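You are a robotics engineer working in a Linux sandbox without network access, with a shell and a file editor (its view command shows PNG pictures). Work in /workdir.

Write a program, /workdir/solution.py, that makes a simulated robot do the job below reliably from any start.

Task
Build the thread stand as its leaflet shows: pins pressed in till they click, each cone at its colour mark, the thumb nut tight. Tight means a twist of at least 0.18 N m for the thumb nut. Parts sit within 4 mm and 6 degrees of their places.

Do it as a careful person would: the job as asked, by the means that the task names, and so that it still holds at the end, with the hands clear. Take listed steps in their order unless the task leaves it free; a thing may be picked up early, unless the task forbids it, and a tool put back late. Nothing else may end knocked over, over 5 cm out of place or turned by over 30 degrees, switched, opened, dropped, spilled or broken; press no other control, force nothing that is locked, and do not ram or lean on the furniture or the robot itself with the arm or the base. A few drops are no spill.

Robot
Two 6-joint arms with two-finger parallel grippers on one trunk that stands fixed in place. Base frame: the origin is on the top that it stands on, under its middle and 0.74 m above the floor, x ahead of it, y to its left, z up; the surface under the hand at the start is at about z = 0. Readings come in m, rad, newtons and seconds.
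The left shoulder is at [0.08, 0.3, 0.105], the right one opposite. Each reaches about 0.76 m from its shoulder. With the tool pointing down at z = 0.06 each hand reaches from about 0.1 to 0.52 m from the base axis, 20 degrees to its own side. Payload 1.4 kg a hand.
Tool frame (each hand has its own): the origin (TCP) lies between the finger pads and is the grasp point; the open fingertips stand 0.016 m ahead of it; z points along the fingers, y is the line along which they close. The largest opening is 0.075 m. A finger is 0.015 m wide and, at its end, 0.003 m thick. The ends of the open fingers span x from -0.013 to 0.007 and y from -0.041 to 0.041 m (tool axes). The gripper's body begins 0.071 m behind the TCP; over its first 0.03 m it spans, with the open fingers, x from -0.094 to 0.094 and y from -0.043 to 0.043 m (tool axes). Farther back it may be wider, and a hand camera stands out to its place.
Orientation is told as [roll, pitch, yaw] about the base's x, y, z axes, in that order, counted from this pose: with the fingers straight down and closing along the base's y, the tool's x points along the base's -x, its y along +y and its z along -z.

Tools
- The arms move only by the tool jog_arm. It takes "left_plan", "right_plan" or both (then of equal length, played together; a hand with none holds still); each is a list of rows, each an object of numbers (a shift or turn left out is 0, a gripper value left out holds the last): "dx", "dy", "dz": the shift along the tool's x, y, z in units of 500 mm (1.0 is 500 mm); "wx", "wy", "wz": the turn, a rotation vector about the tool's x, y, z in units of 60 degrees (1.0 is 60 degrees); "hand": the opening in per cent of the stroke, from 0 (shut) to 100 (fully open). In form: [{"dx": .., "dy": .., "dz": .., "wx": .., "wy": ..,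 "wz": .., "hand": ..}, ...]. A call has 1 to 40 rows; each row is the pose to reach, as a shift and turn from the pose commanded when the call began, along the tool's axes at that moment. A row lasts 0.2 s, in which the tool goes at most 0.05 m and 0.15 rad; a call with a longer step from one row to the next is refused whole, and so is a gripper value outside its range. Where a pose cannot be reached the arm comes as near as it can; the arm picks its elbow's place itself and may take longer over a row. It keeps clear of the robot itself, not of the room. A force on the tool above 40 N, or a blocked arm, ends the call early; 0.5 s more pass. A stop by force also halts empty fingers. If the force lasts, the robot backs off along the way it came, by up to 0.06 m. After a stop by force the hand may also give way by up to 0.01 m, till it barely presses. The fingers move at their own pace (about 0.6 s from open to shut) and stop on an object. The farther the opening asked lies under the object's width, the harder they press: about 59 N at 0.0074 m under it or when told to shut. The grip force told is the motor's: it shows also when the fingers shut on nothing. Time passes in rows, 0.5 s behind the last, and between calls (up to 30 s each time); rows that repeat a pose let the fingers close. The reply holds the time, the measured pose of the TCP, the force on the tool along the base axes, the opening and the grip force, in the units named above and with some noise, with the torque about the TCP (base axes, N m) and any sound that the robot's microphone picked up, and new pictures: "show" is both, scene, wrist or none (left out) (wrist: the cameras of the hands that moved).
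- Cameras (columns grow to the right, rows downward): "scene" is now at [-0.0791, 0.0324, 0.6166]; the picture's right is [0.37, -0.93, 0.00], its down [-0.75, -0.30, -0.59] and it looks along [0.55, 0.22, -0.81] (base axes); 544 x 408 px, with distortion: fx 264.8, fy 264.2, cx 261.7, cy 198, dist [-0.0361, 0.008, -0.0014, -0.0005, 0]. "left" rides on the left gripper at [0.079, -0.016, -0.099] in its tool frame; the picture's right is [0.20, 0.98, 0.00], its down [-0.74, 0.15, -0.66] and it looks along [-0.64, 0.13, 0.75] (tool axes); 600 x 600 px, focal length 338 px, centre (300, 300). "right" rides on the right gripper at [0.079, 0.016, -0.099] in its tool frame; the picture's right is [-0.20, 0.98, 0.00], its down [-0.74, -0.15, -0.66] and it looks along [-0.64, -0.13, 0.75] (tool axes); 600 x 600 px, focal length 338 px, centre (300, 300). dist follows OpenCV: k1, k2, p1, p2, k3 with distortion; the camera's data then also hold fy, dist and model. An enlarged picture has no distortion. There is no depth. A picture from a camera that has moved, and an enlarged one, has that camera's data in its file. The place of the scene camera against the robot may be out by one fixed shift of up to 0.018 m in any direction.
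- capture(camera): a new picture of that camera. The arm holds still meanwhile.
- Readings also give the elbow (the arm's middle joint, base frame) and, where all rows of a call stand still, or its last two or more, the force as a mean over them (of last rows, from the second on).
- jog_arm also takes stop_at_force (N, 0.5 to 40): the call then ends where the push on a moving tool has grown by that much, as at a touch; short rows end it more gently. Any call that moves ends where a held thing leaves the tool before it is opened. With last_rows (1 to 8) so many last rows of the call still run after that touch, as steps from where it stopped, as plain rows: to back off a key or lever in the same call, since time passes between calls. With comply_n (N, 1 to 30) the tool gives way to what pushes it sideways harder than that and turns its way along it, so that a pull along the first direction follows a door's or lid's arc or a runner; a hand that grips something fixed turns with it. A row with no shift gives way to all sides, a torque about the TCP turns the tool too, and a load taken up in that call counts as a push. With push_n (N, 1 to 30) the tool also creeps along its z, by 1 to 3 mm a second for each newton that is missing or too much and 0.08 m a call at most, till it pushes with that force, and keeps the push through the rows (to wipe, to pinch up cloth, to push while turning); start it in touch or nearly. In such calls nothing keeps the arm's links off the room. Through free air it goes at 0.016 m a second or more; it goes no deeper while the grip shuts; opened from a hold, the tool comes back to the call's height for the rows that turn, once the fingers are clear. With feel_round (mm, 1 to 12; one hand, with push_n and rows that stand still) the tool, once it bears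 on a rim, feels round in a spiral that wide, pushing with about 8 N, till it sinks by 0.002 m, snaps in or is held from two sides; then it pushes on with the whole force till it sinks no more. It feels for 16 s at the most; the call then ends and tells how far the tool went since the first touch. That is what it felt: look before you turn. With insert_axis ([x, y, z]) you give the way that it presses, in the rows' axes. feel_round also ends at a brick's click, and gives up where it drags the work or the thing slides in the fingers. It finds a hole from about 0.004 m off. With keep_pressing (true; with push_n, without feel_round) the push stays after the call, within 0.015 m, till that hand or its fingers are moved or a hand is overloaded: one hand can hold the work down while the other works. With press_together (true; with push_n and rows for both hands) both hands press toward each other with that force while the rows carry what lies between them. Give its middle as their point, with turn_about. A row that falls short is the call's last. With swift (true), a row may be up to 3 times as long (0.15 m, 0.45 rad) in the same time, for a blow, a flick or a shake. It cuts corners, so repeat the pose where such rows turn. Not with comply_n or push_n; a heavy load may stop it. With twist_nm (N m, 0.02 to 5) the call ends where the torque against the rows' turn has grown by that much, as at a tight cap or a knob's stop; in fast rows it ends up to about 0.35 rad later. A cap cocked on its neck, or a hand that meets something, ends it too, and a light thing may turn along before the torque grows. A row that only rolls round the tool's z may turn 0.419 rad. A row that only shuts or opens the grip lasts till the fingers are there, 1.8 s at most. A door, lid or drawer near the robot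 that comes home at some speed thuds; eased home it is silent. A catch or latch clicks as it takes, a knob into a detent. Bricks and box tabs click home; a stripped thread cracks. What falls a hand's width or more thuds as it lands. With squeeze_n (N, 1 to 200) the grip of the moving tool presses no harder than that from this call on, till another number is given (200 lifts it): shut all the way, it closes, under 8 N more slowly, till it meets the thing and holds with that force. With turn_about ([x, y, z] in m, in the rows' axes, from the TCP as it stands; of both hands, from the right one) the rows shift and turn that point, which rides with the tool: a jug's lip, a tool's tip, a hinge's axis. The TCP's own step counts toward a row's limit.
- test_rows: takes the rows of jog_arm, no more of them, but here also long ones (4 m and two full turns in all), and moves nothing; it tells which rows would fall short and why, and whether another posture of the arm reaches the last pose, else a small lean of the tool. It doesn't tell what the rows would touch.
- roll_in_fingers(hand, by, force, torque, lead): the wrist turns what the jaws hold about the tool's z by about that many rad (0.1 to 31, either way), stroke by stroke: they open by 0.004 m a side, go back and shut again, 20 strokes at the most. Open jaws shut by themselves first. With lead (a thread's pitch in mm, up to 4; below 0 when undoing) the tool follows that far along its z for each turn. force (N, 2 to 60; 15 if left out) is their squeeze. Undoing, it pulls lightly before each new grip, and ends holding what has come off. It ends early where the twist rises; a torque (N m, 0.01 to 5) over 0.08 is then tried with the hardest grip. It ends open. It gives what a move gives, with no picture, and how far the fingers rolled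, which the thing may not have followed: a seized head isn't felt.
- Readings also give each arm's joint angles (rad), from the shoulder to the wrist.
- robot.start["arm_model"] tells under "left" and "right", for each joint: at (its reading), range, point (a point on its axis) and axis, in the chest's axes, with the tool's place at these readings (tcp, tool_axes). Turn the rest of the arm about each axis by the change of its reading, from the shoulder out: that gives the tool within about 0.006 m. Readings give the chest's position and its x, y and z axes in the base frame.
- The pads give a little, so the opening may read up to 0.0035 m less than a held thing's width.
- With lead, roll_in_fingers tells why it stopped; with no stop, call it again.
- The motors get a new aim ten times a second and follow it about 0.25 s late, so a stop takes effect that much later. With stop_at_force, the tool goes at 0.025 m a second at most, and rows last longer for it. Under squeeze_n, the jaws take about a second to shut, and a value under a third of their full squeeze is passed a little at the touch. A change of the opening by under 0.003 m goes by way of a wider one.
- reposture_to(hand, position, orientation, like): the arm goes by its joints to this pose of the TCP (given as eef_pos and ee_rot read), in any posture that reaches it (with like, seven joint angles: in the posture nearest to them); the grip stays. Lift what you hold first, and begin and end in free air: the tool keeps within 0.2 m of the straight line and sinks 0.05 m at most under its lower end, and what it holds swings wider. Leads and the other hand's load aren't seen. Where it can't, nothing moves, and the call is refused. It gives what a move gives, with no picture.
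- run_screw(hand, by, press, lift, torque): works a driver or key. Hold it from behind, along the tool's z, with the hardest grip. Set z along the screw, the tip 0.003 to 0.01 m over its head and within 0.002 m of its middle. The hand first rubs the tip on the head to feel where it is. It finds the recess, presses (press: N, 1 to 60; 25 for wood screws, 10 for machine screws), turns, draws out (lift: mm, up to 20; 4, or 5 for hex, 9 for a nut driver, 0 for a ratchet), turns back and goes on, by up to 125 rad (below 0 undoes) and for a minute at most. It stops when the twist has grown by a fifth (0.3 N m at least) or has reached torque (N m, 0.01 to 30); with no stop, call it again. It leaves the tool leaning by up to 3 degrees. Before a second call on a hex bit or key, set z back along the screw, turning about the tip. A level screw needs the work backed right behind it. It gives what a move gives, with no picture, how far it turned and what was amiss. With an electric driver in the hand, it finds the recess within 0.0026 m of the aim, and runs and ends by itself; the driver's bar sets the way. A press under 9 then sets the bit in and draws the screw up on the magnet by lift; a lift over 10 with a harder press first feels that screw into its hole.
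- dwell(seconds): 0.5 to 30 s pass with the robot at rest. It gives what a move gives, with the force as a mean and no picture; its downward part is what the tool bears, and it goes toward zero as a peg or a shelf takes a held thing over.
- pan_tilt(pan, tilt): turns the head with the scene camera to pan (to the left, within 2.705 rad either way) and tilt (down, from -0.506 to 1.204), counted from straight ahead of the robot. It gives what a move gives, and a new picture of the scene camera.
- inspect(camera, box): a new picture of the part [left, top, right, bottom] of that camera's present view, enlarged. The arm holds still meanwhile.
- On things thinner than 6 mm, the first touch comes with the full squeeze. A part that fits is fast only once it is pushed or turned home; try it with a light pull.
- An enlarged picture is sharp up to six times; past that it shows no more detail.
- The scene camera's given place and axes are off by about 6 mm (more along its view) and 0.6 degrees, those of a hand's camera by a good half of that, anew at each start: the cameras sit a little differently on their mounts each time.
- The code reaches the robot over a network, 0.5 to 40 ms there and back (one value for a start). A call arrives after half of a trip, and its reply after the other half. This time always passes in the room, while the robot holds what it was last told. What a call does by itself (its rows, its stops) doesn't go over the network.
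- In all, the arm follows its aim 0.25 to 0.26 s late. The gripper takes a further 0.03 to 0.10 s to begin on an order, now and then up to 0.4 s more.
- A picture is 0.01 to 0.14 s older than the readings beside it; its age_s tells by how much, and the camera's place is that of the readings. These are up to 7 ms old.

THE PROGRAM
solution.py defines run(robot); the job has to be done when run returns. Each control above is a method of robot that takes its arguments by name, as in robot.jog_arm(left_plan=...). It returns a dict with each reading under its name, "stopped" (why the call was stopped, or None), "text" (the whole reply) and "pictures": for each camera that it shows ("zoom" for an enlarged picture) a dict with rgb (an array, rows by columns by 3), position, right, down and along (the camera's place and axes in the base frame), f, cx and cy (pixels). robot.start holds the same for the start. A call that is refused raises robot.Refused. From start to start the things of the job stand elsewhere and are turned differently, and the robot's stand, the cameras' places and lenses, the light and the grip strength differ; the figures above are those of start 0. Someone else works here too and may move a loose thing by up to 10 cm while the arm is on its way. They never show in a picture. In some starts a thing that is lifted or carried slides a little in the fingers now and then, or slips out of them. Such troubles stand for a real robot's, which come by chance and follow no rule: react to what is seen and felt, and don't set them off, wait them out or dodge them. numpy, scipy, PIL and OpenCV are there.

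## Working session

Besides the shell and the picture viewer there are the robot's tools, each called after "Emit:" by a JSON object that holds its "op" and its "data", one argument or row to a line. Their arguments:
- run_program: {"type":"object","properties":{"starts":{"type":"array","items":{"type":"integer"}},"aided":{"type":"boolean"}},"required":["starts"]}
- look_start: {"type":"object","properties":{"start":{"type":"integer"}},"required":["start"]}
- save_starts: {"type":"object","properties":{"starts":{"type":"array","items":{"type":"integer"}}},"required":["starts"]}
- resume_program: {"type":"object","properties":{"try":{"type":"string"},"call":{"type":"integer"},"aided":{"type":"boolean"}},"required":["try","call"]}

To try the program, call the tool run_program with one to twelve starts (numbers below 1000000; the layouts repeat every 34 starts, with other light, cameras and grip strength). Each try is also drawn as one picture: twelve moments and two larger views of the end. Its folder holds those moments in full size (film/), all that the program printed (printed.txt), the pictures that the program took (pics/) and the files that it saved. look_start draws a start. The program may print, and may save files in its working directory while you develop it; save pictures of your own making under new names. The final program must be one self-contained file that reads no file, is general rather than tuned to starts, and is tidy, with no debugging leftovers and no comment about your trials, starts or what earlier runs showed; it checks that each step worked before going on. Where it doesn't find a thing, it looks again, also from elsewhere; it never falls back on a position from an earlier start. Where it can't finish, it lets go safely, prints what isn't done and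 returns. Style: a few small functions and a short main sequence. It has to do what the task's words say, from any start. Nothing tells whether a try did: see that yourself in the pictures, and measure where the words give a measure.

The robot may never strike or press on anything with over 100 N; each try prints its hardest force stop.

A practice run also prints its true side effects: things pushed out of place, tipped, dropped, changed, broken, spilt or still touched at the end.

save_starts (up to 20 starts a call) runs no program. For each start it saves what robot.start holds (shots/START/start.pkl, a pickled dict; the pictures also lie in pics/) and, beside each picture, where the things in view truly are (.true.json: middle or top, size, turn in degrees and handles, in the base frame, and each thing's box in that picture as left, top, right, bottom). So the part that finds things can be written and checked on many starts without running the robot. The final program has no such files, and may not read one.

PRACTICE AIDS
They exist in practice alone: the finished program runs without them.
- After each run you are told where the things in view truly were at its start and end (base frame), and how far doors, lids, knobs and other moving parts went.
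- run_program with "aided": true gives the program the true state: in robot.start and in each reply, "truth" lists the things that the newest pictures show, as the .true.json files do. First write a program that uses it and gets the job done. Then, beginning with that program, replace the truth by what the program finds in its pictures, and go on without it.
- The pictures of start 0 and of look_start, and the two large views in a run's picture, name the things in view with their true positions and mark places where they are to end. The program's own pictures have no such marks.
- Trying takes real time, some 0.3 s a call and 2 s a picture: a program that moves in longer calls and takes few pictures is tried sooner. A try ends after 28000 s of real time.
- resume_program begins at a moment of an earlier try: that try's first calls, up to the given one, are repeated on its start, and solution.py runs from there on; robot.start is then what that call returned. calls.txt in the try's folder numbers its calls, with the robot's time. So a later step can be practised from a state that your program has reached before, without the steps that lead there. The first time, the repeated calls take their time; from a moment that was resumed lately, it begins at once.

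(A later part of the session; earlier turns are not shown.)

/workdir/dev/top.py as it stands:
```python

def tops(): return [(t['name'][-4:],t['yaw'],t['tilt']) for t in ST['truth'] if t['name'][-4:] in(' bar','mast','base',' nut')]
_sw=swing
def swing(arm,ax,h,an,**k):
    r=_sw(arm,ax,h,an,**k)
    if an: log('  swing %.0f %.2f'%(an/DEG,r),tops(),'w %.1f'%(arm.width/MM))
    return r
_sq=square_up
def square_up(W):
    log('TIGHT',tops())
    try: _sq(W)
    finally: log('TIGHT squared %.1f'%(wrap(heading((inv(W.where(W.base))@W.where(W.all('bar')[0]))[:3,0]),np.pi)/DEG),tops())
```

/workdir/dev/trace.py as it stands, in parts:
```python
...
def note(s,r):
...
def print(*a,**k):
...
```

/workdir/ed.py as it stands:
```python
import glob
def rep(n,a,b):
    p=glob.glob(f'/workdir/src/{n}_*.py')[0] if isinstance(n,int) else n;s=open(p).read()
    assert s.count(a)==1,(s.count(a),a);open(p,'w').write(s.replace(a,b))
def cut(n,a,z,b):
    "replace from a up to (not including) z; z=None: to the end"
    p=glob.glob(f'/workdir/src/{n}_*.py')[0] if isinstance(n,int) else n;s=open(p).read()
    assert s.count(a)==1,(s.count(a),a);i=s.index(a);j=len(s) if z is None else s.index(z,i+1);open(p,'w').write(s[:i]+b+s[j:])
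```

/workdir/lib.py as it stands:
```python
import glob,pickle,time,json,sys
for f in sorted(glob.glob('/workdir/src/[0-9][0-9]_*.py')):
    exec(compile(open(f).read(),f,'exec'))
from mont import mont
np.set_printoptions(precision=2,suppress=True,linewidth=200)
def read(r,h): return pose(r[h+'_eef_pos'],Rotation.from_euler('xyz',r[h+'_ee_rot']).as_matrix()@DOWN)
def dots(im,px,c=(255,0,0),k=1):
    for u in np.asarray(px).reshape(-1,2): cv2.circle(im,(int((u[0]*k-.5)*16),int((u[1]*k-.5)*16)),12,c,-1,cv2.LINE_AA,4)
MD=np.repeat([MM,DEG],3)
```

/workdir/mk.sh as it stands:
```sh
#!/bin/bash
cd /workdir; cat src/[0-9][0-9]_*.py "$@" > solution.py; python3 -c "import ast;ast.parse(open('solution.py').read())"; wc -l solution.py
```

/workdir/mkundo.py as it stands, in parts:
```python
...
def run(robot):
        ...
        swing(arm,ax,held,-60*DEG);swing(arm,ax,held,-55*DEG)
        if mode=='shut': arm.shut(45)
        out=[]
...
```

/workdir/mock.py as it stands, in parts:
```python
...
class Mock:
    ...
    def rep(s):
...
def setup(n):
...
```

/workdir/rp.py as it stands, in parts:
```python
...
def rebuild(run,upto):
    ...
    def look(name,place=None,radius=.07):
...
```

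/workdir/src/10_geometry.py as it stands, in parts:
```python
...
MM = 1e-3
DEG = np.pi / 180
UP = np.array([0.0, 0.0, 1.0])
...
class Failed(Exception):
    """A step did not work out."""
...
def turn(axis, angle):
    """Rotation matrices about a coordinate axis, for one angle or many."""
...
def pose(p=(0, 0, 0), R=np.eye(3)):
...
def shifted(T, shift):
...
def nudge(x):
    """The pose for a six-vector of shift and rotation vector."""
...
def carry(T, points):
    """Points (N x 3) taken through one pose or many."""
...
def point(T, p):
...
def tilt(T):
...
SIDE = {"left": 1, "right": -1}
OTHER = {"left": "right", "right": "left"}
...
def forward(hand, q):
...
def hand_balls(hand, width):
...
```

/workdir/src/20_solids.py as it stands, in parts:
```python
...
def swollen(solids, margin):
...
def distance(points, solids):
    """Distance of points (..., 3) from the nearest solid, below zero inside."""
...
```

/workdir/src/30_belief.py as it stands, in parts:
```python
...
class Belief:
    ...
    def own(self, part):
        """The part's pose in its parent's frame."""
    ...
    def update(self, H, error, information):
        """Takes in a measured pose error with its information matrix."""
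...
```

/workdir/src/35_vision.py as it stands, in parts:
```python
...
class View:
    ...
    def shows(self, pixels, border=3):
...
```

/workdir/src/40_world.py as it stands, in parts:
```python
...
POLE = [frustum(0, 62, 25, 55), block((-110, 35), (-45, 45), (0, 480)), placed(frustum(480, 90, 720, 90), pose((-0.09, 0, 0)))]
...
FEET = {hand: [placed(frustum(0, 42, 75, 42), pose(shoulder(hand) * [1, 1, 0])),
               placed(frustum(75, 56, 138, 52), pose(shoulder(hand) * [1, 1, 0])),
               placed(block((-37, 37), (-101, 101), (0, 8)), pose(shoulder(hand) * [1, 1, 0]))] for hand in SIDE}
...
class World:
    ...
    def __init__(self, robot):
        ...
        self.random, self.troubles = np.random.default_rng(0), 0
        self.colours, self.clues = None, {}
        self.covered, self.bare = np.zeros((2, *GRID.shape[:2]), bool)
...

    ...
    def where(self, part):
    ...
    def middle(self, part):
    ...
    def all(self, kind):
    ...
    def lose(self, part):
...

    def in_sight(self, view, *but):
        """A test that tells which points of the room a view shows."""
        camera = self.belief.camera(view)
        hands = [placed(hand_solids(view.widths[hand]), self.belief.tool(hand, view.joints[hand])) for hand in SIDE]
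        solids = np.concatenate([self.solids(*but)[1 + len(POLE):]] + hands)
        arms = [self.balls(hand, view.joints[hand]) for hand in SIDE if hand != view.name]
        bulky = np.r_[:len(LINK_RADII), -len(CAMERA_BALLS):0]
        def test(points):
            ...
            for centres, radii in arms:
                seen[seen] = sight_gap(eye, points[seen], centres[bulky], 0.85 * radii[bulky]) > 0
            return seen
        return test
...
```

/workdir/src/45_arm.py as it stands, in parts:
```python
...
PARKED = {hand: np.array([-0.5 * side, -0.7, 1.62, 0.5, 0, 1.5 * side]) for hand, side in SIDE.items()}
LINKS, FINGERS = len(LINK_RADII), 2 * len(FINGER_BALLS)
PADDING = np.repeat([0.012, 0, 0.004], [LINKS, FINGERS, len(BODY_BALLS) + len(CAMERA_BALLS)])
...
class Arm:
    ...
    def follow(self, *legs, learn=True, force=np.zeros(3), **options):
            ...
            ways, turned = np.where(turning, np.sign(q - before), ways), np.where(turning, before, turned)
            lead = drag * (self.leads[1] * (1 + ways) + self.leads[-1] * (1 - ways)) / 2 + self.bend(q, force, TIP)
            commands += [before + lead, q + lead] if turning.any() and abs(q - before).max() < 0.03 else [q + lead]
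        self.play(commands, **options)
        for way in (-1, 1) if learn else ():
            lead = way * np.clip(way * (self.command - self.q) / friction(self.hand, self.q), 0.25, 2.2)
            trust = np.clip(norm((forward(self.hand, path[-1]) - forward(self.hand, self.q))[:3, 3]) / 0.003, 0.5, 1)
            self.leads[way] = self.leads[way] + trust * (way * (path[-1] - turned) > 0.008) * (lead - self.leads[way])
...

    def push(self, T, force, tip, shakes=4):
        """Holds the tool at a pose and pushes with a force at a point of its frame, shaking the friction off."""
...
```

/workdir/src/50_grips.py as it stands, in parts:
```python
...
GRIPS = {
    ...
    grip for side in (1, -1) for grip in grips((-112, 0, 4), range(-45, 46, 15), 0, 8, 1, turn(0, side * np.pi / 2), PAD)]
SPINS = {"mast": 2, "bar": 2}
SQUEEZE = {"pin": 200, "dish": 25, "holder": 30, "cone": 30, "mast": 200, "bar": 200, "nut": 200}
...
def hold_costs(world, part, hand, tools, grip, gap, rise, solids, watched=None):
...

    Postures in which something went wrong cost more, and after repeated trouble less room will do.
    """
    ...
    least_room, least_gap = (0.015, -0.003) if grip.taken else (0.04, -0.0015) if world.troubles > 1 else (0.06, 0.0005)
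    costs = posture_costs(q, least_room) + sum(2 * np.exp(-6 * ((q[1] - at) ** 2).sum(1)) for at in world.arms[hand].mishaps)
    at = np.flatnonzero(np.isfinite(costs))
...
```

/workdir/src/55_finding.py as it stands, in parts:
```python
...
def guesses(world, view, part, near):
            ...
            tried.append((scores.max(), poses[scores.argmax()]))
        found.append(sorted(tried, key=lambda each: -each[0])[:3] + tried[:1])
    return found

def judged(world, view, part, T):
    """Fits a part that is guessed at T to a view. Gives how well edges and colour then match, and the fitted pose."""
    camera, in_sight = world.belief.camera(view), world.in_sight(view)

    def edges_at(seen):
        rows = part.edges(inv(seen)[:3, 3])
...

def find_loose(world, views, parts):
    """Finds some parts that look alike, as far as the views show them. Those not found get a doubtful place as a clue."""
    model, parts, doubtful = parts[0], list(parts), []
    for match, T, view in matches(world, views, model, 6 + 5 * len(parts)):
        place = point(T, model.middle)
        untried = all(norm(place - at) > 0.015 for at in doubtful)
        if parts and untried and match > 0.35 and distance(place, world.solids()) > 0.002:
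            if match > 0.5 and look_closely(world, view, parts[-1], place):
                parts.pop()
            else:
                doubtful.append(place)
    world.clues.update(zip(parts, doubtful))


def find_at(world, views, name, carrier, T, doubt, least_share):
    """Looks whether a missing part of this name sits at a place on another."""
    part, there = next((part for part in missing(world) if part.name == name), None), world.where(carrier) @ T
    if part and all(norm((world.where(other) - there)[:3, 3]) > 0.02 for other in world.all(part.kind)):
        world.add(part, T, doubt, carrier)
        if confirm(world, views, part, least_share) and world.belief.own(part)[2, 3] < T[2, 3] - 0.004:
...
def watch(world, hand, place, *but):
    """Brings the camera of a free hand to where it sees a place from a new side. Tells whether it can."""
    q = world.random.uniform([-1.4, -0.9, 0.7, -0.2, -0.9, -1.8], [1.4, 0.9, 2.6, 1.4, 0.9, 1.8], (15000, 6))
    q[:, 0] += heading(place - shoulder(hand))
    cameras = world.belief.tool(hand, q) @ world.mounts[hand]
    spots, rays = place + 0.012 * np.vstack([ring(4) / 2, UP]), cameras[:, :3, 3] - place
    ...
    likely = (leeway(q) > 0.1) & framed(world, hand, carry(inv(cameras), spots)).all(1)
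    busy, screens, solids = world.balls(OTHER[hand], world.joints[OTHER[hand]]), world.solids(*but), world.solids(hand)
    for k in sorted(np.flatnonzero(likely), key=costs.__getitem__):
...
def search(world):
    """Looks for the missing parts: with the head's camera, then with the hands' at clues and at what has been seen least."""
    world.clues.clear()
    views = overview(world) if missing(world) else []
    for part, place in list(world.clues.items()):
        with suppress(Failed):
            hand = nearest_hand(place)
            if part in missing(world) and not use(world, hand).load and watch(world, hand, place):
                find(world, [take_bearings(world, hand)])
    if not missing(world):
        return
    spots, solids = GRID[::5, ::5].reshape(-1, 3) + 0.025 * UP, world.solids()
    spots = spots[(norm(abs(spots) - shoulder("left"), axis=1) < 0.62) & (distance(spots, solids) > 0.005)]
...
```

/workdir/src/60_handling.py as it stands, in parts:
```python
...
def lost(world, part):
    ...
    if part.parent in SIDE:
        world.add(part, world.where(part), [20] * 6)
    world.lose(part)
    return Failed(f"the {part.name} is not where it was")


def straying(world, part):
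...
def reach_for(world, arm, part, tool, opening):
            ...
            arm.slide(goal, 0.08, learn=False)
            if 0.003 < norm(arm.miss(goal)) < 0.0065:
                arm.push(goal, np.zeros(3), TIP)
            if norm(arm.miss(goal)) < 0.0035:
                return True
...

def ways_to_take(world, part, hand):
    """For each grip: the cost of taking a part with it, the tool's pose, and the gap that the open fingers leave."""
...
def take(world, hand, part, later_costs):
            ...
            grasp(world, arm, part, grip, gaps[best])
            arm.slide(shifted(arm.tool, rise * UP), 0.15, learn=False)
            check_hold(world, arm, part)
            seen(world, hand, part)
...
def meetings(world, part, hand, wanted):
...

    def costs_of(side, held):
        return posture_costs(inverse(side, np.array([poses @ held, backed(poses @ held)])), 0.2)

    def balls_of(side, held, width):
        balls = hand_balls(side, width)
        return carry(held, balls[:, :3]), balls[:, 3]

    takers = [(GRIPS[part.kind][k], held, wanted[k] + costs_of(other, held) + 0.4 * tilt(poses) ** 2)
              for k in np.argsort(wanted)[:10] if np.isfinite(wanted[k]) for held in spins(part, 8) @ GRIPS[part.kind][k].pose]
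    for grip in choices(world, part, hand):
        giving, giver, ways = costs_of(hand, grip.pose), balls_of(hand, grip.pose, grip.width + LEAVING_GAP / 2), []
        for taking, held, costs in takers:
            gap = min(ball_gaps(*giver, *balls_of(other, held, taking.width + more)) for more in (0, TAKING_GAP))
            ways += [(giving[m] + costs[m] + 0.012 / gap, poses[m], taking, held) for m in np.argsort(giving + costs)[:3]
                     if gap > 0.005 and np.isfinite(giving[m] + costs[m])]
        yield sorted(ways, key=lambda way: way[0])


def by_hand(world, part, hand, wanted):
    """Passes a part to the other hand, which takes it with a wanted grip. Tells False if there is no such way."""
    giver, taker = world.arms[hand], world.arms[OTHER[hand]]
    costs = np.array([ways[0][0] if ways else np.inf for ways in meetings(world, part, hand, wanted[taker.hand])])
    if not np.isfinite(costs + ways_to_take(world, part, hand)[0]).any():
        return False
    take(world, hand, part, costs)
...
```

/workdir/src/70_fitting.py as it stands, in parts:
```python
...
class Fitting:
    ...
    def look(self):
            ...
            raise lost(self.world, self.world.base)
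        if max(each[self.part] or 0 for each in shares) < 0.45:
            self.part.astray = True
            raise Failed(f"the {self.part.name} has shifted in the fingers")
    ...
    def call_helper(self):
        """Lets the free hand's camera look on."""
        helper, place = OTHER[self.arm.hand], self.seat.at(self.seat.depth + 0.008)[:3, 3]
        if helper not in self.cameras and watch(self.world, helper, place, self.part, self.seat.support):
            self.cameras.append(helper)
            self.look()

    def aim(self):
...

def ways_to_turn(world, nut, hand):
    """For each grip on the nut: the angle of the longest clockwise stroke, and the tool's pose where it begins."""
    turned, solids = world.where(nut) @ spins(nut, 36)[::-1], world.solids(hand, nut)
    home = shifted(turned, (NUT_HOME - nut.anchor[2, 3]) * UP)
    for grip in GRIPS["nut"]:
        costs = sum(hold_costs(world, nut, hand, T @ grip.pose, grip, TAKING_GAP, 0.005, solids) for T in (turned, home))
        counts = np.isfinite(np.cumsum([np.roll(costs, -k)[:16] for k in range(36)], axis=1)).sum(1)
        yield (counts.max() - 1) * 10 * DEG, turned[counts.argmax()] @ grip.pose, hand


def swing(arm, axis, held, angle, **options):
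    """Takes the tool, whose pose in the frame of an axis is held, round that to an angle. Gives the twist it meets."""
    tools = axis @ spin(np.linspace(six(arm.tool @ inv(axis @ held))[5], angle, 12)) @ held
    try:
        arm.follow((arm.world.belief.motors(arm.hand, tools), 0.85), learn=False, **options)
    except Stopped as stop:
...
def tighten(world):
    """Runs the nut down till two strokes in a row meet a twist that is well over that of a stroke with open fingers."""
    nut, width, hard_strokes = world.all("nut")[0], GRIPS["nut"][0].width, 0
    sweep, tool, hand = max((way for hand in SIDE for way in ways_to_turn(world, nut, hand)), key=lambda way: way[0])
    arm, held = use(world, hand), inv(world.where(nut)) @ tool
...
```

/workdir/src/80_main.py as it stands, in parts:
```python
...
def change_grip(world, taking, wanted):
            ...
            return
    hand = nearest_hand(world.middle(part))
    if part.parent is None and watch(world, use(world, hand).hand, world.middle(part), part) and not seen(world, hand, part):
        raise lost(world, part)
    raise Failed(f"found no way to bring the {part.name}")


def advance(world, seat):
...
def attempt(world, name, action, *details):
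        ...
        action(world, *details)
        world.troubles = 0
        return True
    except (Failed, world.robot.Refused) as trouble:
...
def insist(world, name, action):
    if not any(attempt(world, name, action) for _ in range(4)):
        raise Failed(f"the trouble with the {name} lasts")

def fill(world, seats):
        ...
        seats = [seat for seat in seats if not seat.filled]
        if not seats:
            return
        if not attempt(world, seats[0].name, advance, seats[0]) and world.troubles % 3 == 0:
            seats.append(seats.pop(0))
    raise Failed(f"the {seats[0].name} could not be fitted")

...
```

View /workdir/m.png

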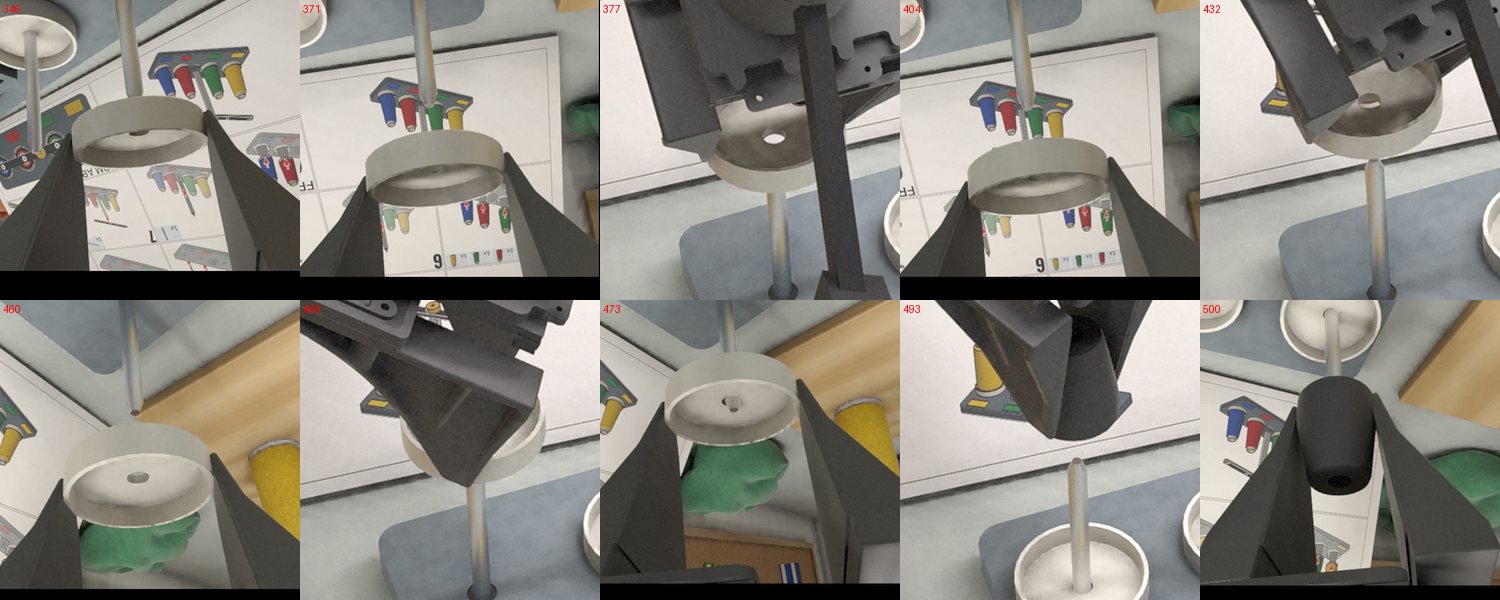

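```bash
cd /workdir && cat > e.py <<'E'
from ed import *
# ---- weight of the load
rep(45,'''LINKS, FINGERS = len''','''WEIGHTS = {"mast": 1.1, "cone": 0.45, "pin": 0.14}
LINKS, FINGERS = len''')
rep(45,'''+ self.leads[-1] * (1 - ways)) / 2 + self.bend(q, force, TIP)
''','''+ self.leads[-1] * (1 - ways)) / 2
            lead += self.bend(q, force, TIP) + self.sag(q)
''')
rep(45,'''        for way in (-1, 1) if learn else ():
            lead = way * np.clip(way * (self.command - self.q) / friction(self.hand, self.q), 0.25, 2.2)
''','''        for way in (-1, 1) if learn else ():
            lead = way * np.clip(way * (self.command - self.q - self.sag(self.q)) / friction(self.hand, self.q), 0.25, 2.2)
''')
rep(45,'''    def push(self, T, force, tip, shakes=4):''','''    def sag(self, q):
        """How far the commands must lead for the weight of the load."""
        part = self.load
        return self.bend(q, WEIGHTS.get(part.kind, 0) * UP, point(self.world.belief.own(part), part.middle)) if part else 0

    def qualms(self, q):
        """What postures cost for being near those in which something went wrong."""
        return sum(2 * np.exp(-6 * ((q - at) ** 2).sum(-1)) for at in self.mishaps)

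    def push(self, T, force, tip, shakes=4):''')
rep(50,''' + sum(2 * np.exp(-6 * ((q[1] - at) ** 2).sum(1)) for at in world.arms[hand].mishaps)''',''' + world.arms[hand].qualms(q[1])''')
rep(50,'''    Postures in which something went wrong cost more, and after repeated trouble less room will do.''','''    After repeated trouble less room will do.''')
# ---- reaching and lifting
rep(60,'''            if 0.003 < norm(arm.miss(goal)) < 0.0065:
                arm.push(goal, np.zeros(3), TIP)
''','''            for beyond in (0, 1):
                if 0.003 < norm(arm.miss(goal)) < 0.0065:
                    arm.push(shifted(goal, beyond * arm.miss(goal)), np.zeros(3), TIP)
''')
rep(60,'''def ways_to_take(world, part, hand):''','''def lift(world, arm, part, rise):
    """Lifts a part off. One that stands in a hole is first set upright, and let down again if it jams there."""
    T = world.where(part)
    if part.kind not in ("pin", "mast") or tilt(T) > 10 * DEG:
        return arm.slide(shifted(arm.tool, rise * UP), 0.15, learn=False)
    upright = T @ nudge(np.r_[0, 0, 0, np.cross(UP, T[2, :3])]) @ inv(T) @ arm.tool
    for _ in range(3):
        arm.push(upright, WEIGHTS[part.kind] * UP, PAD)
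        arm.slide(shifted(upright, rise * UP), 0.12, learn=False)
        if arm.miss(shifted(upright, rise * UP))[2] > 0.008:
            arm.push(shifted(upright, rise * UP), WEIGHTS[part.kind] * UP, PAD)
        if arm.miss(shifted(upright, rise * UP))[2] < 0.01:
            return
        arm.slide(upright, 0.1, learn=False)
    raise Failed(f"the {part.name} doesn't come out")


def ways_to_take(world, part, hand):''')
rep(60,'''            arm.slide(shifted(arm.tool, rise * UP), 0.15, learn=False)
            check_hold''','''            lift(world, arm, part, rise)
            check_hold''')
# ---- hand-over
cut(60,'''    def costs_of(side, held):''','''def by_hand(''','''    def costs_of(side, held):
        q = world.belief.motors(side, np.array([poses @ held, backed(poses @ held)]))
        return posture_costs(q, 0.2) + world.arms[side].qualms(q[1])

    def balls_of(side, held, *widths):
        balls = np.vstack([hand_balls(side, width) for width in widths])
        return carry(held, balls[:, :3]), balls[:, 3]

    wanted = np.broadcast_to(wanted, len(GRIPS[part.kind]))
    takers = [(wanted[k], GRIPS[part.kind][k], held) for k in np.argsort(wanted) if np.isfinite(wanted[k])
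              for held in spins(part, 8) @ GRIPS[part.kind][k].pose]
    takers_balls = [balls_of(other, held, grip.width, grip.width + TAKING_GAP) for _, grip, held in takers]
    taking_costs = cache(lambda k: takers[k][0] + costs_of(other, takers[k][2]) + 0.4 * tilt(poses) ** 2)
    for grip in choices(world, part, hand):
        giving, giver, ways = costs_of(hand, grip.pose), balls_of(hand, grip.pose, grip.width + LEAVING_GAP / 2), []
        for k, (_, taking, held) in enumerate(takers):
            gap = ball_gaps(*giver, *takers_balls[k]) if len(ways) < 25 * len(spins(part, 8)) else 0
            if gap > 0.005:
                costs = giving + taking_costs(k) + 0.012 * (1 + world.troubles) / gap
                ways += [(costs[m], poses[m], taking, held) for m in np.argsort(costs)[:3] if np.isfinite(costs[m])]
        yield sorted(ways, key=lambda way: way[0])


''')
# ---- false finds
rep(40,'''    def in_sight(self, view, *but):
        """A test that tells which points of the room a view shows."""''','''    def in_sight(self, view, *but, margin=0.0):
        """A test that tells which points of the room a view shows, clear of the robot by a margin."""''')
rep(40,'''        solids = np.concatenate([self.solids(*but)[1 + len(POLE):]] + hands)
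''','''        feet = [swollen(FEET[hand][:2], margin) for hand in SIDE if margin]
        solids = np.concatenate([self.solids(*but)[1 + len(POLE):]] + hands + feet)
''')
rep(40,'''0.85 * radii[bulky]) > 0
''','''0.85 * radii[bulky]) > margin
''')
rep(55,'''    camera, in_sight = world.belief.camera(view), world.in_sight(view)

    def edges_at(seen):''','''    camera, in_sight = world.belief.camera(view), world.in_sight(view, margin=0.012)

    def edges_at(seen):''')
rep(40,'''self.colours, self.clues = None, {}''','''self.colours, self.clues, self.suspect = None, [], []''')
rep(55,'''        found.append(sorted(tried, key=lambda each: -each[0])[:3] + tried[:1])
''','''        tried.sort(key=lambda each: -each[0])
        best_by_tilt = np.unique([round(tilt(T), 2) for _, T in tried], return_index=True)[1]
        found.append([tried[k] for k in sorted({0, 1, 2, *best_by_tilt})])
''')
cut(55,'''def find_loose(''','''def find_at(''','''def find_loose(world, views, parts):
    """Finds some parts that look alike, as far as the views show them. Doubtful places are noted as clues.

    At a place where a part has turned out suspect, only a hand's camera is believed.
    """
    model, parts, doubtful = parts[0], list(parts), []
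    for match, T, view in matches(world, views, model, 6 + 5 * len(parts)):
        place = point(T, model.middle)
        untried = all(norm(place - at) > 0.02 for at in doubtful)
        trusted = view.name in SIDE or all(norm(place - at) > 0.025 for at in world.suspect)
        if parts and untried and match > 0.35 and distance(place, world.solids()) > 0.002:
            if trusted and match > 0.5 and look_closely(world, view, parts[-1], place):
                parts.pop()
            else:
                doubtful.append(place)
    world.clues += [(model.name, place) for place in doubtful[:3 * len(parts)]]


''')
rep(55,'''    for part, place in list(world.clues.items()):
        with suppress(Failed):
            hand = nearest_hand(place)
            if part in missing(world) and not use(world, hand).load and watch(world, hand, place):
                find(world, [take_bearings(world, hand)])
    if not missing(world):
        return
''','''    for name, place in list(world.clues):
        with suppress(Failed):
            hand = nearest_hand(place)
            if any(part.name == name for part in missing(world)) and not use(world, hand).load and watch(world, hand, place):
                find(world, [take_bearings(world, hand)])
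    if missing(world):
        comb(world, views)
    if missing(world):
        world.suspect.clear()


def comb(world, views):
    """Looks for the missing parts with the hands' cameras, first at what some views of the head's have not shown."""
''')
rep(55,'''then with the hands' at clues and at what has been seen least."""''','''then with the hands' at clues, then all over."""''')
rep(60,'''        world.add(part, world.where(part), [20] * 6)
    world.lose(part)
''','''        world.add(part, world.where(part), [20] * 6)
    elif world.troubles:
        world.suspect.append(world.middle(part))
    world.lose(part)
''')
rep(80,'''    hand = nearest_hand(world.middle(part))
    if part.parent is None and watch(world, use(world, hand).hand, world.middle(part), part) and not seen(world, hand, part):
        raise lost(world, part)
''','''    hand = nearest_hand(world.middle(part))
    if part.parent is None:
        watched = watch(world, use(world, hand).hand, world.middle(part), part)
        if watched and not seen(world, hand, part) or world.troubles % 3 == 2:
            raise lost(world, part)
''')
rep(80,'''        world.troubles = 0
''','''        world.troubles, world.suspect = 0, []
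''')
rep(80,'''        if not seats:
            return
''','''        if not seats:
            return
        if world.troubles > 24:
            break
''')
rep(80,'''for _ in range(4)):
        raise Failed(f"the trouble''','''for _ in range(7)):
        raise Failed(f"the trouble''')
# ---- a second opinion before giving up a grip
rep(70,'''for each in shares) < 0.45:
''','''for each in shares) < 0.45 and not self.call_helper():
''')
rep(70,'''        """Lets the free hand's camera look on."""''','''        """Lets the free hand's camera look on. Tells False if it does so already, or can't."""''')
rep(70,'''        if helper not in self.cameras and watch(self.world, helper, place, self.part, self.seat.support):
            self.cameras.append(helper)
            self.look()
''','''        if helper in self.cameras or not watch(self.world, helper, place, self.part, self.seat.support):
            return False
        self.cameras.append(helper)
        self.look()
        return True
''')
# ---- nut
rep(50,'''SPINS = {''','''NUT_TURNS = grips(11.5 * UP, (-30, 0, 15, 22, 30, 38, 45, 52, 60), 30, 28) + grips(14 * UP, (70, 80, 90), 30, 28, pad=PAD)
SPINS = {''')
cut(70,'''def ways_to_turn(''','''def swing(''','''def ways_to_turn(world, nut, hand):
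    """For each grip on the nut: its merit, the angle of the longest clockwise stroke, and the tool's pose where that begins.

    After trouble, chance gives other grips their turn.
    """
    turned, solids = world.where(nut) @ spins(nut, 36)[::-1], world.solids(hand, nut)
    home = shifted(turned, (NUT_HOME - nut.anchor[2, 3]) * UP)
    for grip in NUT_TURNS:
        costs = sum(hold_costs(world, nut, hand, T @ grip.pose, grip, TAKING_GAP, 0.005, solids) for T in (turned, home))
        counts = np.isfinite(np.cumsum([np.roll(costs, -k)[:16] for k in range(36)], axis=1)).sum(1)
        sweep, chance = (counts.max() - 1) * 10 * DEG, world.random.uniform(0.6, 1) ** world.troubles
        yield chance * (sweep - 15 * DEG) / (1 + grip.cost), sweep, turned[counts.argmax()] @ grip.pose, hand


''')
rep(70,'''GRIPS["nut"][0].width, 0
    sweep, tool, hand = max''','''NUT_TURNS[0].width, 0
    _, sweep, tool, hand = max''')
rep(70,'''arm.shut(45)''','''arm.shut(45 + 15 * world.troubles)''')
E
python3 e.py && ./mk.sh && sed -n 40,80p mock.py
```

```text
2374 solution.py
        for k in range(999):
            c=np.array([rx,ry+.65,0])+rng.normal(size=3)*[.025,.025,0] if p.kind=='nut' else np.array([rng.uniform(.15,.5),ry+rng.uniform(-.2,.2),0]) if p.kind=='holder' else np.array([rng.uniform(.3,.52),ry+rng.uniform(.6,.85),0])
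            c[2]=ground(W,c)
            if distance(c+.008*UP,W.solids(*W.all('board'),rack))>.035 and (ground(W,c+.02*ring(8))==c[2]).all(): break
        W.add(p,pose(c),e)
    for h,a in W.arms.items(): R.T[h]=forward(h,PARKED[h]);W.note(R.rep());a.command=a.q.copy();W.colours=list(THREAD)
    return R,W
import os;SIGN=int(os.environ.get('SIGN',1))
def play(n):
    R,W=setup(n);ev=[]
    lib.sight=lambda w,c,p,b=None,*a:{e:1. for e in stack(b)+stack(p)}
    lib.read_marks=lambda w:list(THREAD);lib.screw_on=lambda f:(f.enter(),f.lower(),ev.append('sweep%.0f'%(ways_to_turn(W,f.part,f.arm.hand,f.seat.at(),.01)[2][0]/DEG)))
    def g(w,a,p,grip,gap): R.want=grip.width;ev.append(a.hand[0].upper()+(p.colour[0] if p.colour else p.kind[0]).lower()+'%.0f'%(np.arctan2(-grip.pose[2,0],-grip.pose[2,2])/DEG)+'n'*bool(gap<.01));return grasp(w,a,p,grip,gap)
    lib.grasp=g;lib.put_down=lambda *a:(put_down(*a),ev.append('PUT'));lib.by_hand=lambda *a:by_hand(*a) and not ev.append('HAND')
    t0=time.time();out=io.StringIO()
    for k in STEPS:
        try:
            with contextlib.redirect_stdout(out): W.seats+=seats_for(W,k);fill(W,W.seats)
        except Failed as e: ev.append('GIVEUP');break
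    print(n,'%.0f/%.0fs'%(time.time()-t0,R.t),' '.join(ev),list(dict.fromkeys(l[17:] for l in out.getvalue().splitlines())) or '',flush=True);return W
if __name__=='__main__':
    lib.friction=lambda h,q:np.full(np.shape(q),1e-5)
    for n in sys.argv[1:]:
        try: play(int(n))
        except Exception: print(n,traceback.format_exc()[-700:])
```

```bash
cd /workdir && export OMP_NUM_THREADS=1 OPENBLAS_NUM_THREADS=1 && cat > e.py <<'E'
from ed import *
cut(60,'''    for _ in range(3):
        arm.push(upright''','''    raise Failed(f"the {part.name} doesn't come out")''','''    raised = shifted(upright, rise * UP)
    for _ in range(3):
        arm.push(upright, WEIGHTS[part.kind] * UP, PAD)
        arm.slide(raised, 0.12, learn=False)
        if arm.miss(raised)[2] > 0.008:
            arm.push(raised, WEIGHTS[part.kind] * UP, PAD)
        if arm.miss(raised)[2] < 0.012:
            return
        arm.slide(upright, 0.1, learn=False)
''')
E
python3 e.py; cat > a.py <<'E'
from rp import *
import warnings;warnings.simplefilter('ignore')
for n in sys.argv[1:]:
    t=time.time();W=rebuild('029_start'+n,74 if n=='79' else 50)
    print(n,'%.0fs'%(time.time()-t),[p.name for p in missing(W)],[(a,(b/MM).round()) for a,b in W.clues],' '.join('%d,%d,%d/%d'%(*W.middle(p)/MM,tilt(W.where(p))/DEG) for p in W.all('holder')),flush=True)
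E
(python3 a.py 79 85 81 83 > a.txt 2>&1 &  timeout 280 python3 mock.py 5 9 7 > b.txt 2>&1; wait); cat a.txt b.txt | cut -c1-600
```

```text
79 58s ['green cone', 'dish'] [('green cone', array([527., 479.,  53.])), ('green cone', array([561., 519.,  53.])), ('green cone', array([615., 455.,  53.])), ('dish', array([528.,  17.,   6.])), ('dish', array([527., 392.,   7.])), ('dish', array([261., 678.,   7.]))] 459,-8,17/0 303,-335,17/0 242,-233,33/0 204,-128,29/29
85 56s [] [] 305,-57,17/0 222,-440,17/0 344,-309,33/0 500,-314,33/0
Traceback (most recent call last):
  File "/workdir/a.py", line 4, in <module>
    t=time.time();W=rebuild('029_start'+n,74 if n=='79' else 50)
                    ~~~~~~~^^^^^^^^^^^^^^^^^^^^^^^^^^^^^^^^^^^^^
  File "/workdir/rp.py", line 7, in rebuild
    class R: start=pickle.load(open(f"shots/{run.split('start')[1]}/start.pkl",'rb'))
  File "/workdir/rp.py", line 7, in R
    class R: start=pickle.load(open(f"shots/{run.split('start')[1]}/start.pkl",'rb'))
                               ~~~~^^^^^^^^^^^^^^^^^^^^^^^^^^^^^^^^^^^^^^^^^^^^^^^^^
FileNotFoundError: [Errno 2] No such file or directory: 'shots/81/start.pkl'
5 54/9166s Lp30 Lp30 Lp40 Rp40 Ld36 Ld24 Ld36 Ld24 Lh12 Lh12 Lh24 Lh24 Lb24 Lr36 Ly36 Lg36 Lm72 GIVEUP ["mast: the mast doesn't go on."]
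9 80/10990s Rp30 Rp30 Rp40 Rp40 Ld24 Ld24 Ld24 Rd24 Lh24 Rh24 Rh12 Rh-0 Lb36 PUT Lr100 PUT Rr60 PUT Lg36 Ly36 Lb36 Rr24 Rm36 GIVEUP ["blue cone: the blue cone doesn't go on.", "red cone: the red cone doesn't go on.", "mast: the mast doesn't go on."]
7 129/15255s Rp30 Rp30 Rp30 Rp30 Rd24 Rd24 Rd24 Ld36 Rh24 Rh12 Rh12 Rh12 Rb36 PUT Lr36 PUT Ly36 PUT Lg60 PUT Rb36 Lr36 PUT Ly36 PUT Lg36 PUT Lr36 PUT Ly48 PUT Lg36 PUT Lr48 PUT Ly48 PUT Lg48 PUT Lr48 PUT Ly60 PUT Lg48 PUT Lr60 PUT Ly60 PUT GIVEUP ["blue cone: the blue cone doesn't go on.", "red cone: the red cone doesn't go on.", "yellow cone: the yellow cone doesn't go on.", "green cone: the green cone doesn't go on."]
```

```bash
cd /workdir && export OMP_NUM_THREADS=1 OPENBLAS_NUM_THREADS=1 && cat > e.py <<'E'
from ed import *
rep(55,'doubtful[:3 * len(parts)]]','doubtful[:len(parts) + min(world.troubles, 2)]]')
rep(55,'''    """Brings the camera of a free hand to where it sees a place from a new side. Tells whether it can."""''',
'''    """Brings the camera of a free hand to where it sees a place from a new side. Tells whether it can.

    While a part is missing, the hand stays higher than that may stand.
    """''')
rep(55,'''    busy, screens, solids = world.balls(OTHER''','''    if missing(world):
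        likely &= np.minimum(cameras[:, 2, 3], world.belief.tool(hand, q)[:, 2, 3]) > 0.16
    busy, screens, solids = world.balls(OTHER''')
rep('mock.py',"    lib.friction=","    WEIGHTS.clear();lib.friction=")
E
python3 e.py; cat > d.py <<'E'
import mock,lib
from mock import *
WEIGHTS.update({k:0 for k in WEIGHTS});lib.friction=lambda h,q:np.full(np.shape(q),1e-5)
lib.sight=lambda w,c,p,b=None,*a,**k:{e:1. for e in stack(b)+stack(p)}
for n,lean in ((15,5),(15,-25),(8,0),(7,130)):
    R,W=setup(n);ev=[]
    def g(w,a,p,grip,gap): R.want=grip.width;ev.append(a.hand[0].upper()+'%.0f@%.0f'%(np.arccos(-grip.pose[2,2])/DEG,grip.pose[2,3]/MM));return grasp(w,a,p,grip,gap)
    lib.grasp=g;lib.put_down=lambda *a:(put_down(*a),ev.append('PUT'));lib.by_hand=lambda *a:by_hand(*a) and not ev.append('HAND')
    m=W.all('mast')[0];W.add(m,inv(grips(170*UP,[lean],0,16,0,turn(2,np.pi/2),PAD)[0].pose),[1]*6,'right');R.w['right']=.0135
    a=W.arms['right'];R.T['right']=forward('right',np.array([.94,.36,.79,1.14,-.55,.71]));W.note(R.rep());a.command=a.q.copy();t=time.time()
    try: W.seats+=seats_for(W,'mast');fill(W,W.seats)
    except Failed as e: ev.append('GIVEUP')
    print(n,lean,ev,'%.0fs'%(time.time()-t),flush=True)
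E
sed -i 's/WEIGHTS.clear();/WEIGHTS.update({k:0 for k in WEIGHTS});/' mock.py
(timeout 400 python3 d.py > a.txt 2>&1 &  timeout 280 python3 mock.py 5 9 7 8 24 > b.txt 2>&1; wait); uniq -c a.txt | cut -c1-200; cut -c1-400 b.txt
```

```text
      1 15 5 ['L72@97', 'HAND'] 1s
      1 15 -25 ['L72@97', 'HAND'] 1s
      2 Trouble with the mast: found no way to bring the mast.
      1 8 0 ['L108@91', 'HAND', 'R48@171', 'HAND'] 5s
      1 7 130 ['L72@97', 'HAND'] 1s
5 23/678s Lp30 Lp30 Lp40 Rp40 Ld36 Ld24 Ld36 Ld24 Lh12 Lh12 Lh24 Lh24 Lb24 Lr36 Ly36 Lg36 Lm72 Lb16 Rb-30 HAND Ln38 
9 33/736s Rp30 Rp30 Rp40 Rp40 Ld24 Ld24 Ld24 Rd24 Lh24 Rh24 Rh12 Rh-0 Lb36 Lr100 PUT Rr60 Lg24 Ly24 Rm48 Rb16 Lb30 HAND Ln38 
7 22/682s Rp30 Rp30 Rp30 Rp30 Rd24 Rd24 Rd24 Ld36 Rh24 Rh12 Rh12 Rh12 Rb36 Lr36 Ly36 Lg60 Rm60 Rb32 Ln38 
8 26/729s Rb60 PUT Rp30 Rp30 Rp40 Rp40 Rd24 Rd24 Rd24 Rd36 Rh24 Rh24 Rh24 Rh12 Rb36 Lr84 Rg36 Ry36 Rm60 Rb16 Lb-30 HAND Rn38 
24 26/692s Lp30 Lp30 Lp40 Rp40 Ld24 Ld24 Ld24 Ld24 Lh12 Lh12 Lh24 Lh36 Lb24 Ly36 Lr36 Lg36 Lm72 Lb16 Rb-30 HAND Ln38 
```

```bash
cd /workdir && export OMP_NUM_THREADS=1 OPENBLAS_NUM_THREADS=1 && ./mk.sh dev/trace.py dev/top.py && wc -l solution.py && cat sm.sh lg.sh && sed -n '/def ways_to_turn/,$p' src/70_fitting.py
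```

```text
2508 solution.py
2508 solution.py
#!/bin/bash
# short summary of a run
for r in "$@"; do echo "== $r"; awk '/ aim$/{n++} /SEATED/{sub(/TRUE.*tilt/,"t"); sub(/est-true.*/,""); sub(/SEATED/,"S"); print $0, "x" n; n=0} /PRINT [A-Z]| ! heard [^s]| ! stopped stopped|put_down|by_hand| ! .*reach|TIGHT/{print}' runs/$r/log.txt | sed 's/  */ /g; s/PRINT Trouble with the//; s/; the commanded.*//' | cut -c1-130; done
#!/bin/bash
# lg.sh RUN T0 T1 [grep -v pattern]
awk -v a=$2 -v b=$3 '$1>=a && $1<=b' runs/$1/log.txt | grep -v "${4:-@@@}" | grep -v " travel\| advance\|share 0.00 of [0-9] " | sed 's/lead \[[^]]*\]//; s/tau.*//; s/  */ /g; s/\[ /[/g; s/ \]/]/g' | cut -c1-150
def ways_to_turn(world, nut, hand):
    """For each grip on the nut: its merit, the angle of the longest clockwise stroke, and the tool's pose where that begins.

    After trouble, chance gives other grips their turn.
    """
    turned, solids = world.where(nut) @ spins(nut, 36)[::-1], world.solids(hand, nut)
    home = shifted(turned, (NUT_HOME - nut.anchor[2, 3]) * UP)
    for grip in NUT_TURNS:
        costs = sum(hold_costs(world, nut, hand, T @ grip.pose, grip, TAKING_GAP, 0.005, solids) for T in (turned, home))
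        counts = np.isfinite(np.cumsum([np.roll(costs, -k)[:16] for k in range(36)], axis=1)).sum(1)
        sweep, chance = (counts.max() - 1) * 10 * DEG, world.random.uniform(0.6, 1) ** world.troubles
        yield chance * (sweep - 15 * DEG) / (1 + grip.cost), sweep, turned[counts.argmax()] @ grip.pose, hand


def swing(arm, axis, held, angle, **options):
    """Takes the tool, whose pose in the frame of an axis is held, round that to an angle. Gives the twist it meets."""
    tools = axis @ spin(np.linspace(six(arm.tool @ inv(axis @ held))[5], angle, 12)) @ held
    try:
        arm.follow((arm.world.belief.motors(arm.hand, tools), 0.85), learn=False, **options)
    except Stopped as stop:
        if "torque" not in str(stop):
            raise
        return np.inf
    return arm.twist


def tighten(world):
    """Runs the nut down till two strokes in a row meet a twist that is well over that of a stroke with open fingers."""
    nut, width, hard_strokes = world.all("nut")[0], NUT_TURNS[0].width, 0
    _, sweep, tool, hand = max((way for hand in SIDE for way in ways_to_turn(world, nut, hand)), key=lambda way: way[0])
    arm, held = use(world, hand), inv(world.where(nut)) @ tool
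    world.belief.doubt(nut, [0.5, 0.5, 2, 0, 0, 0])
    if sweep < 20 * DEG or not reach_for(world, arm, nut, tool, width + TAKING_GAP):
        raise Failed("found no way to turn the nut")
    idle = swing(arm, world.where(nut), held, -sweep)
    for stroke in range(int(9 * 2 * np.pi / sweep)):
        swing(arm, world.where(nut), held, 0)
        arm.shut(45 + 15 * world.troubles)
        if abs(arm.width - width) > 0.005:
            arm.withdraw(width + LEAVING_GAP - arm.width)
            raise Failed("the fingers missed the nut")
        twist = swing(arm, world.where(nut), held, -sweep, force=-2 * UP * (stroke < 3), twist_nm=TIGHT + 0.15)
        hard_strokes = hard_strokes + 1 if twist > idle + TIGHT else 0
        nut.anchor[2, 3] = max(nut.anchor[2, 3] - PITCH * sweep / (2 * np.pi), NUT_HOME)
        if hard_strokes == 2:
            arm.withdraw(LEAVING_GAP)
            world.belief.doubt(nut, [0, 0, 2, 0, 0, 0])
            if seen(world, hand, nut) and world.belief.own(nut)[2, 3] > NUT_HOME + 0.003:
                raise Failed("the nut sticks above the bar")
            return
        arm.open(width + 0.02)
    raise Failed("the nut doesn't get tight")


def square_up(world):
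    """The nut drags the bar and the mast round within their play. Turns them back till the bar runs along the base."""
    bar = world.all("bar")[0]
    for _ in range(3):
        park(world)
        for part in (bar.parent, bar):
            world.belief.doubt(part, [0, 0, 0, 0.5, 0.5, 2.5])
        sight(world, "scene", bar)
        skew = wrap(heading((inv(world.where(world.base)) @ world.where(bar))[:3, 0]), np.pi)
        if abs(skew) < 3.5 * DEG:
            return
        ways = [(*way, hand) for hand in SIDE
                for way in zip(*ways_to_hold(world, bar, hand, world.where(bar), TAKING_GAP, 0, among=BAR_ENDS), BAR_ENDS)]
        cost, tool, grip, hand = min(ways, key=lambda way: way[0])
        if np.isfinite(cost) and reach_for(world, world.arms[hand], bar, tool, grip.width + TAKING_GAP):
            arm, T = world.arms[hand], world.where(bar)
            arm.shut(12)
            arm.slide(T @ spin(-0.8 * skew) @ inv(T) @ arm.tool, 0.05, learn=False)
            arm.withdraw(LEAVING_GAP)
    raise Failed("the bar stays askew")
```

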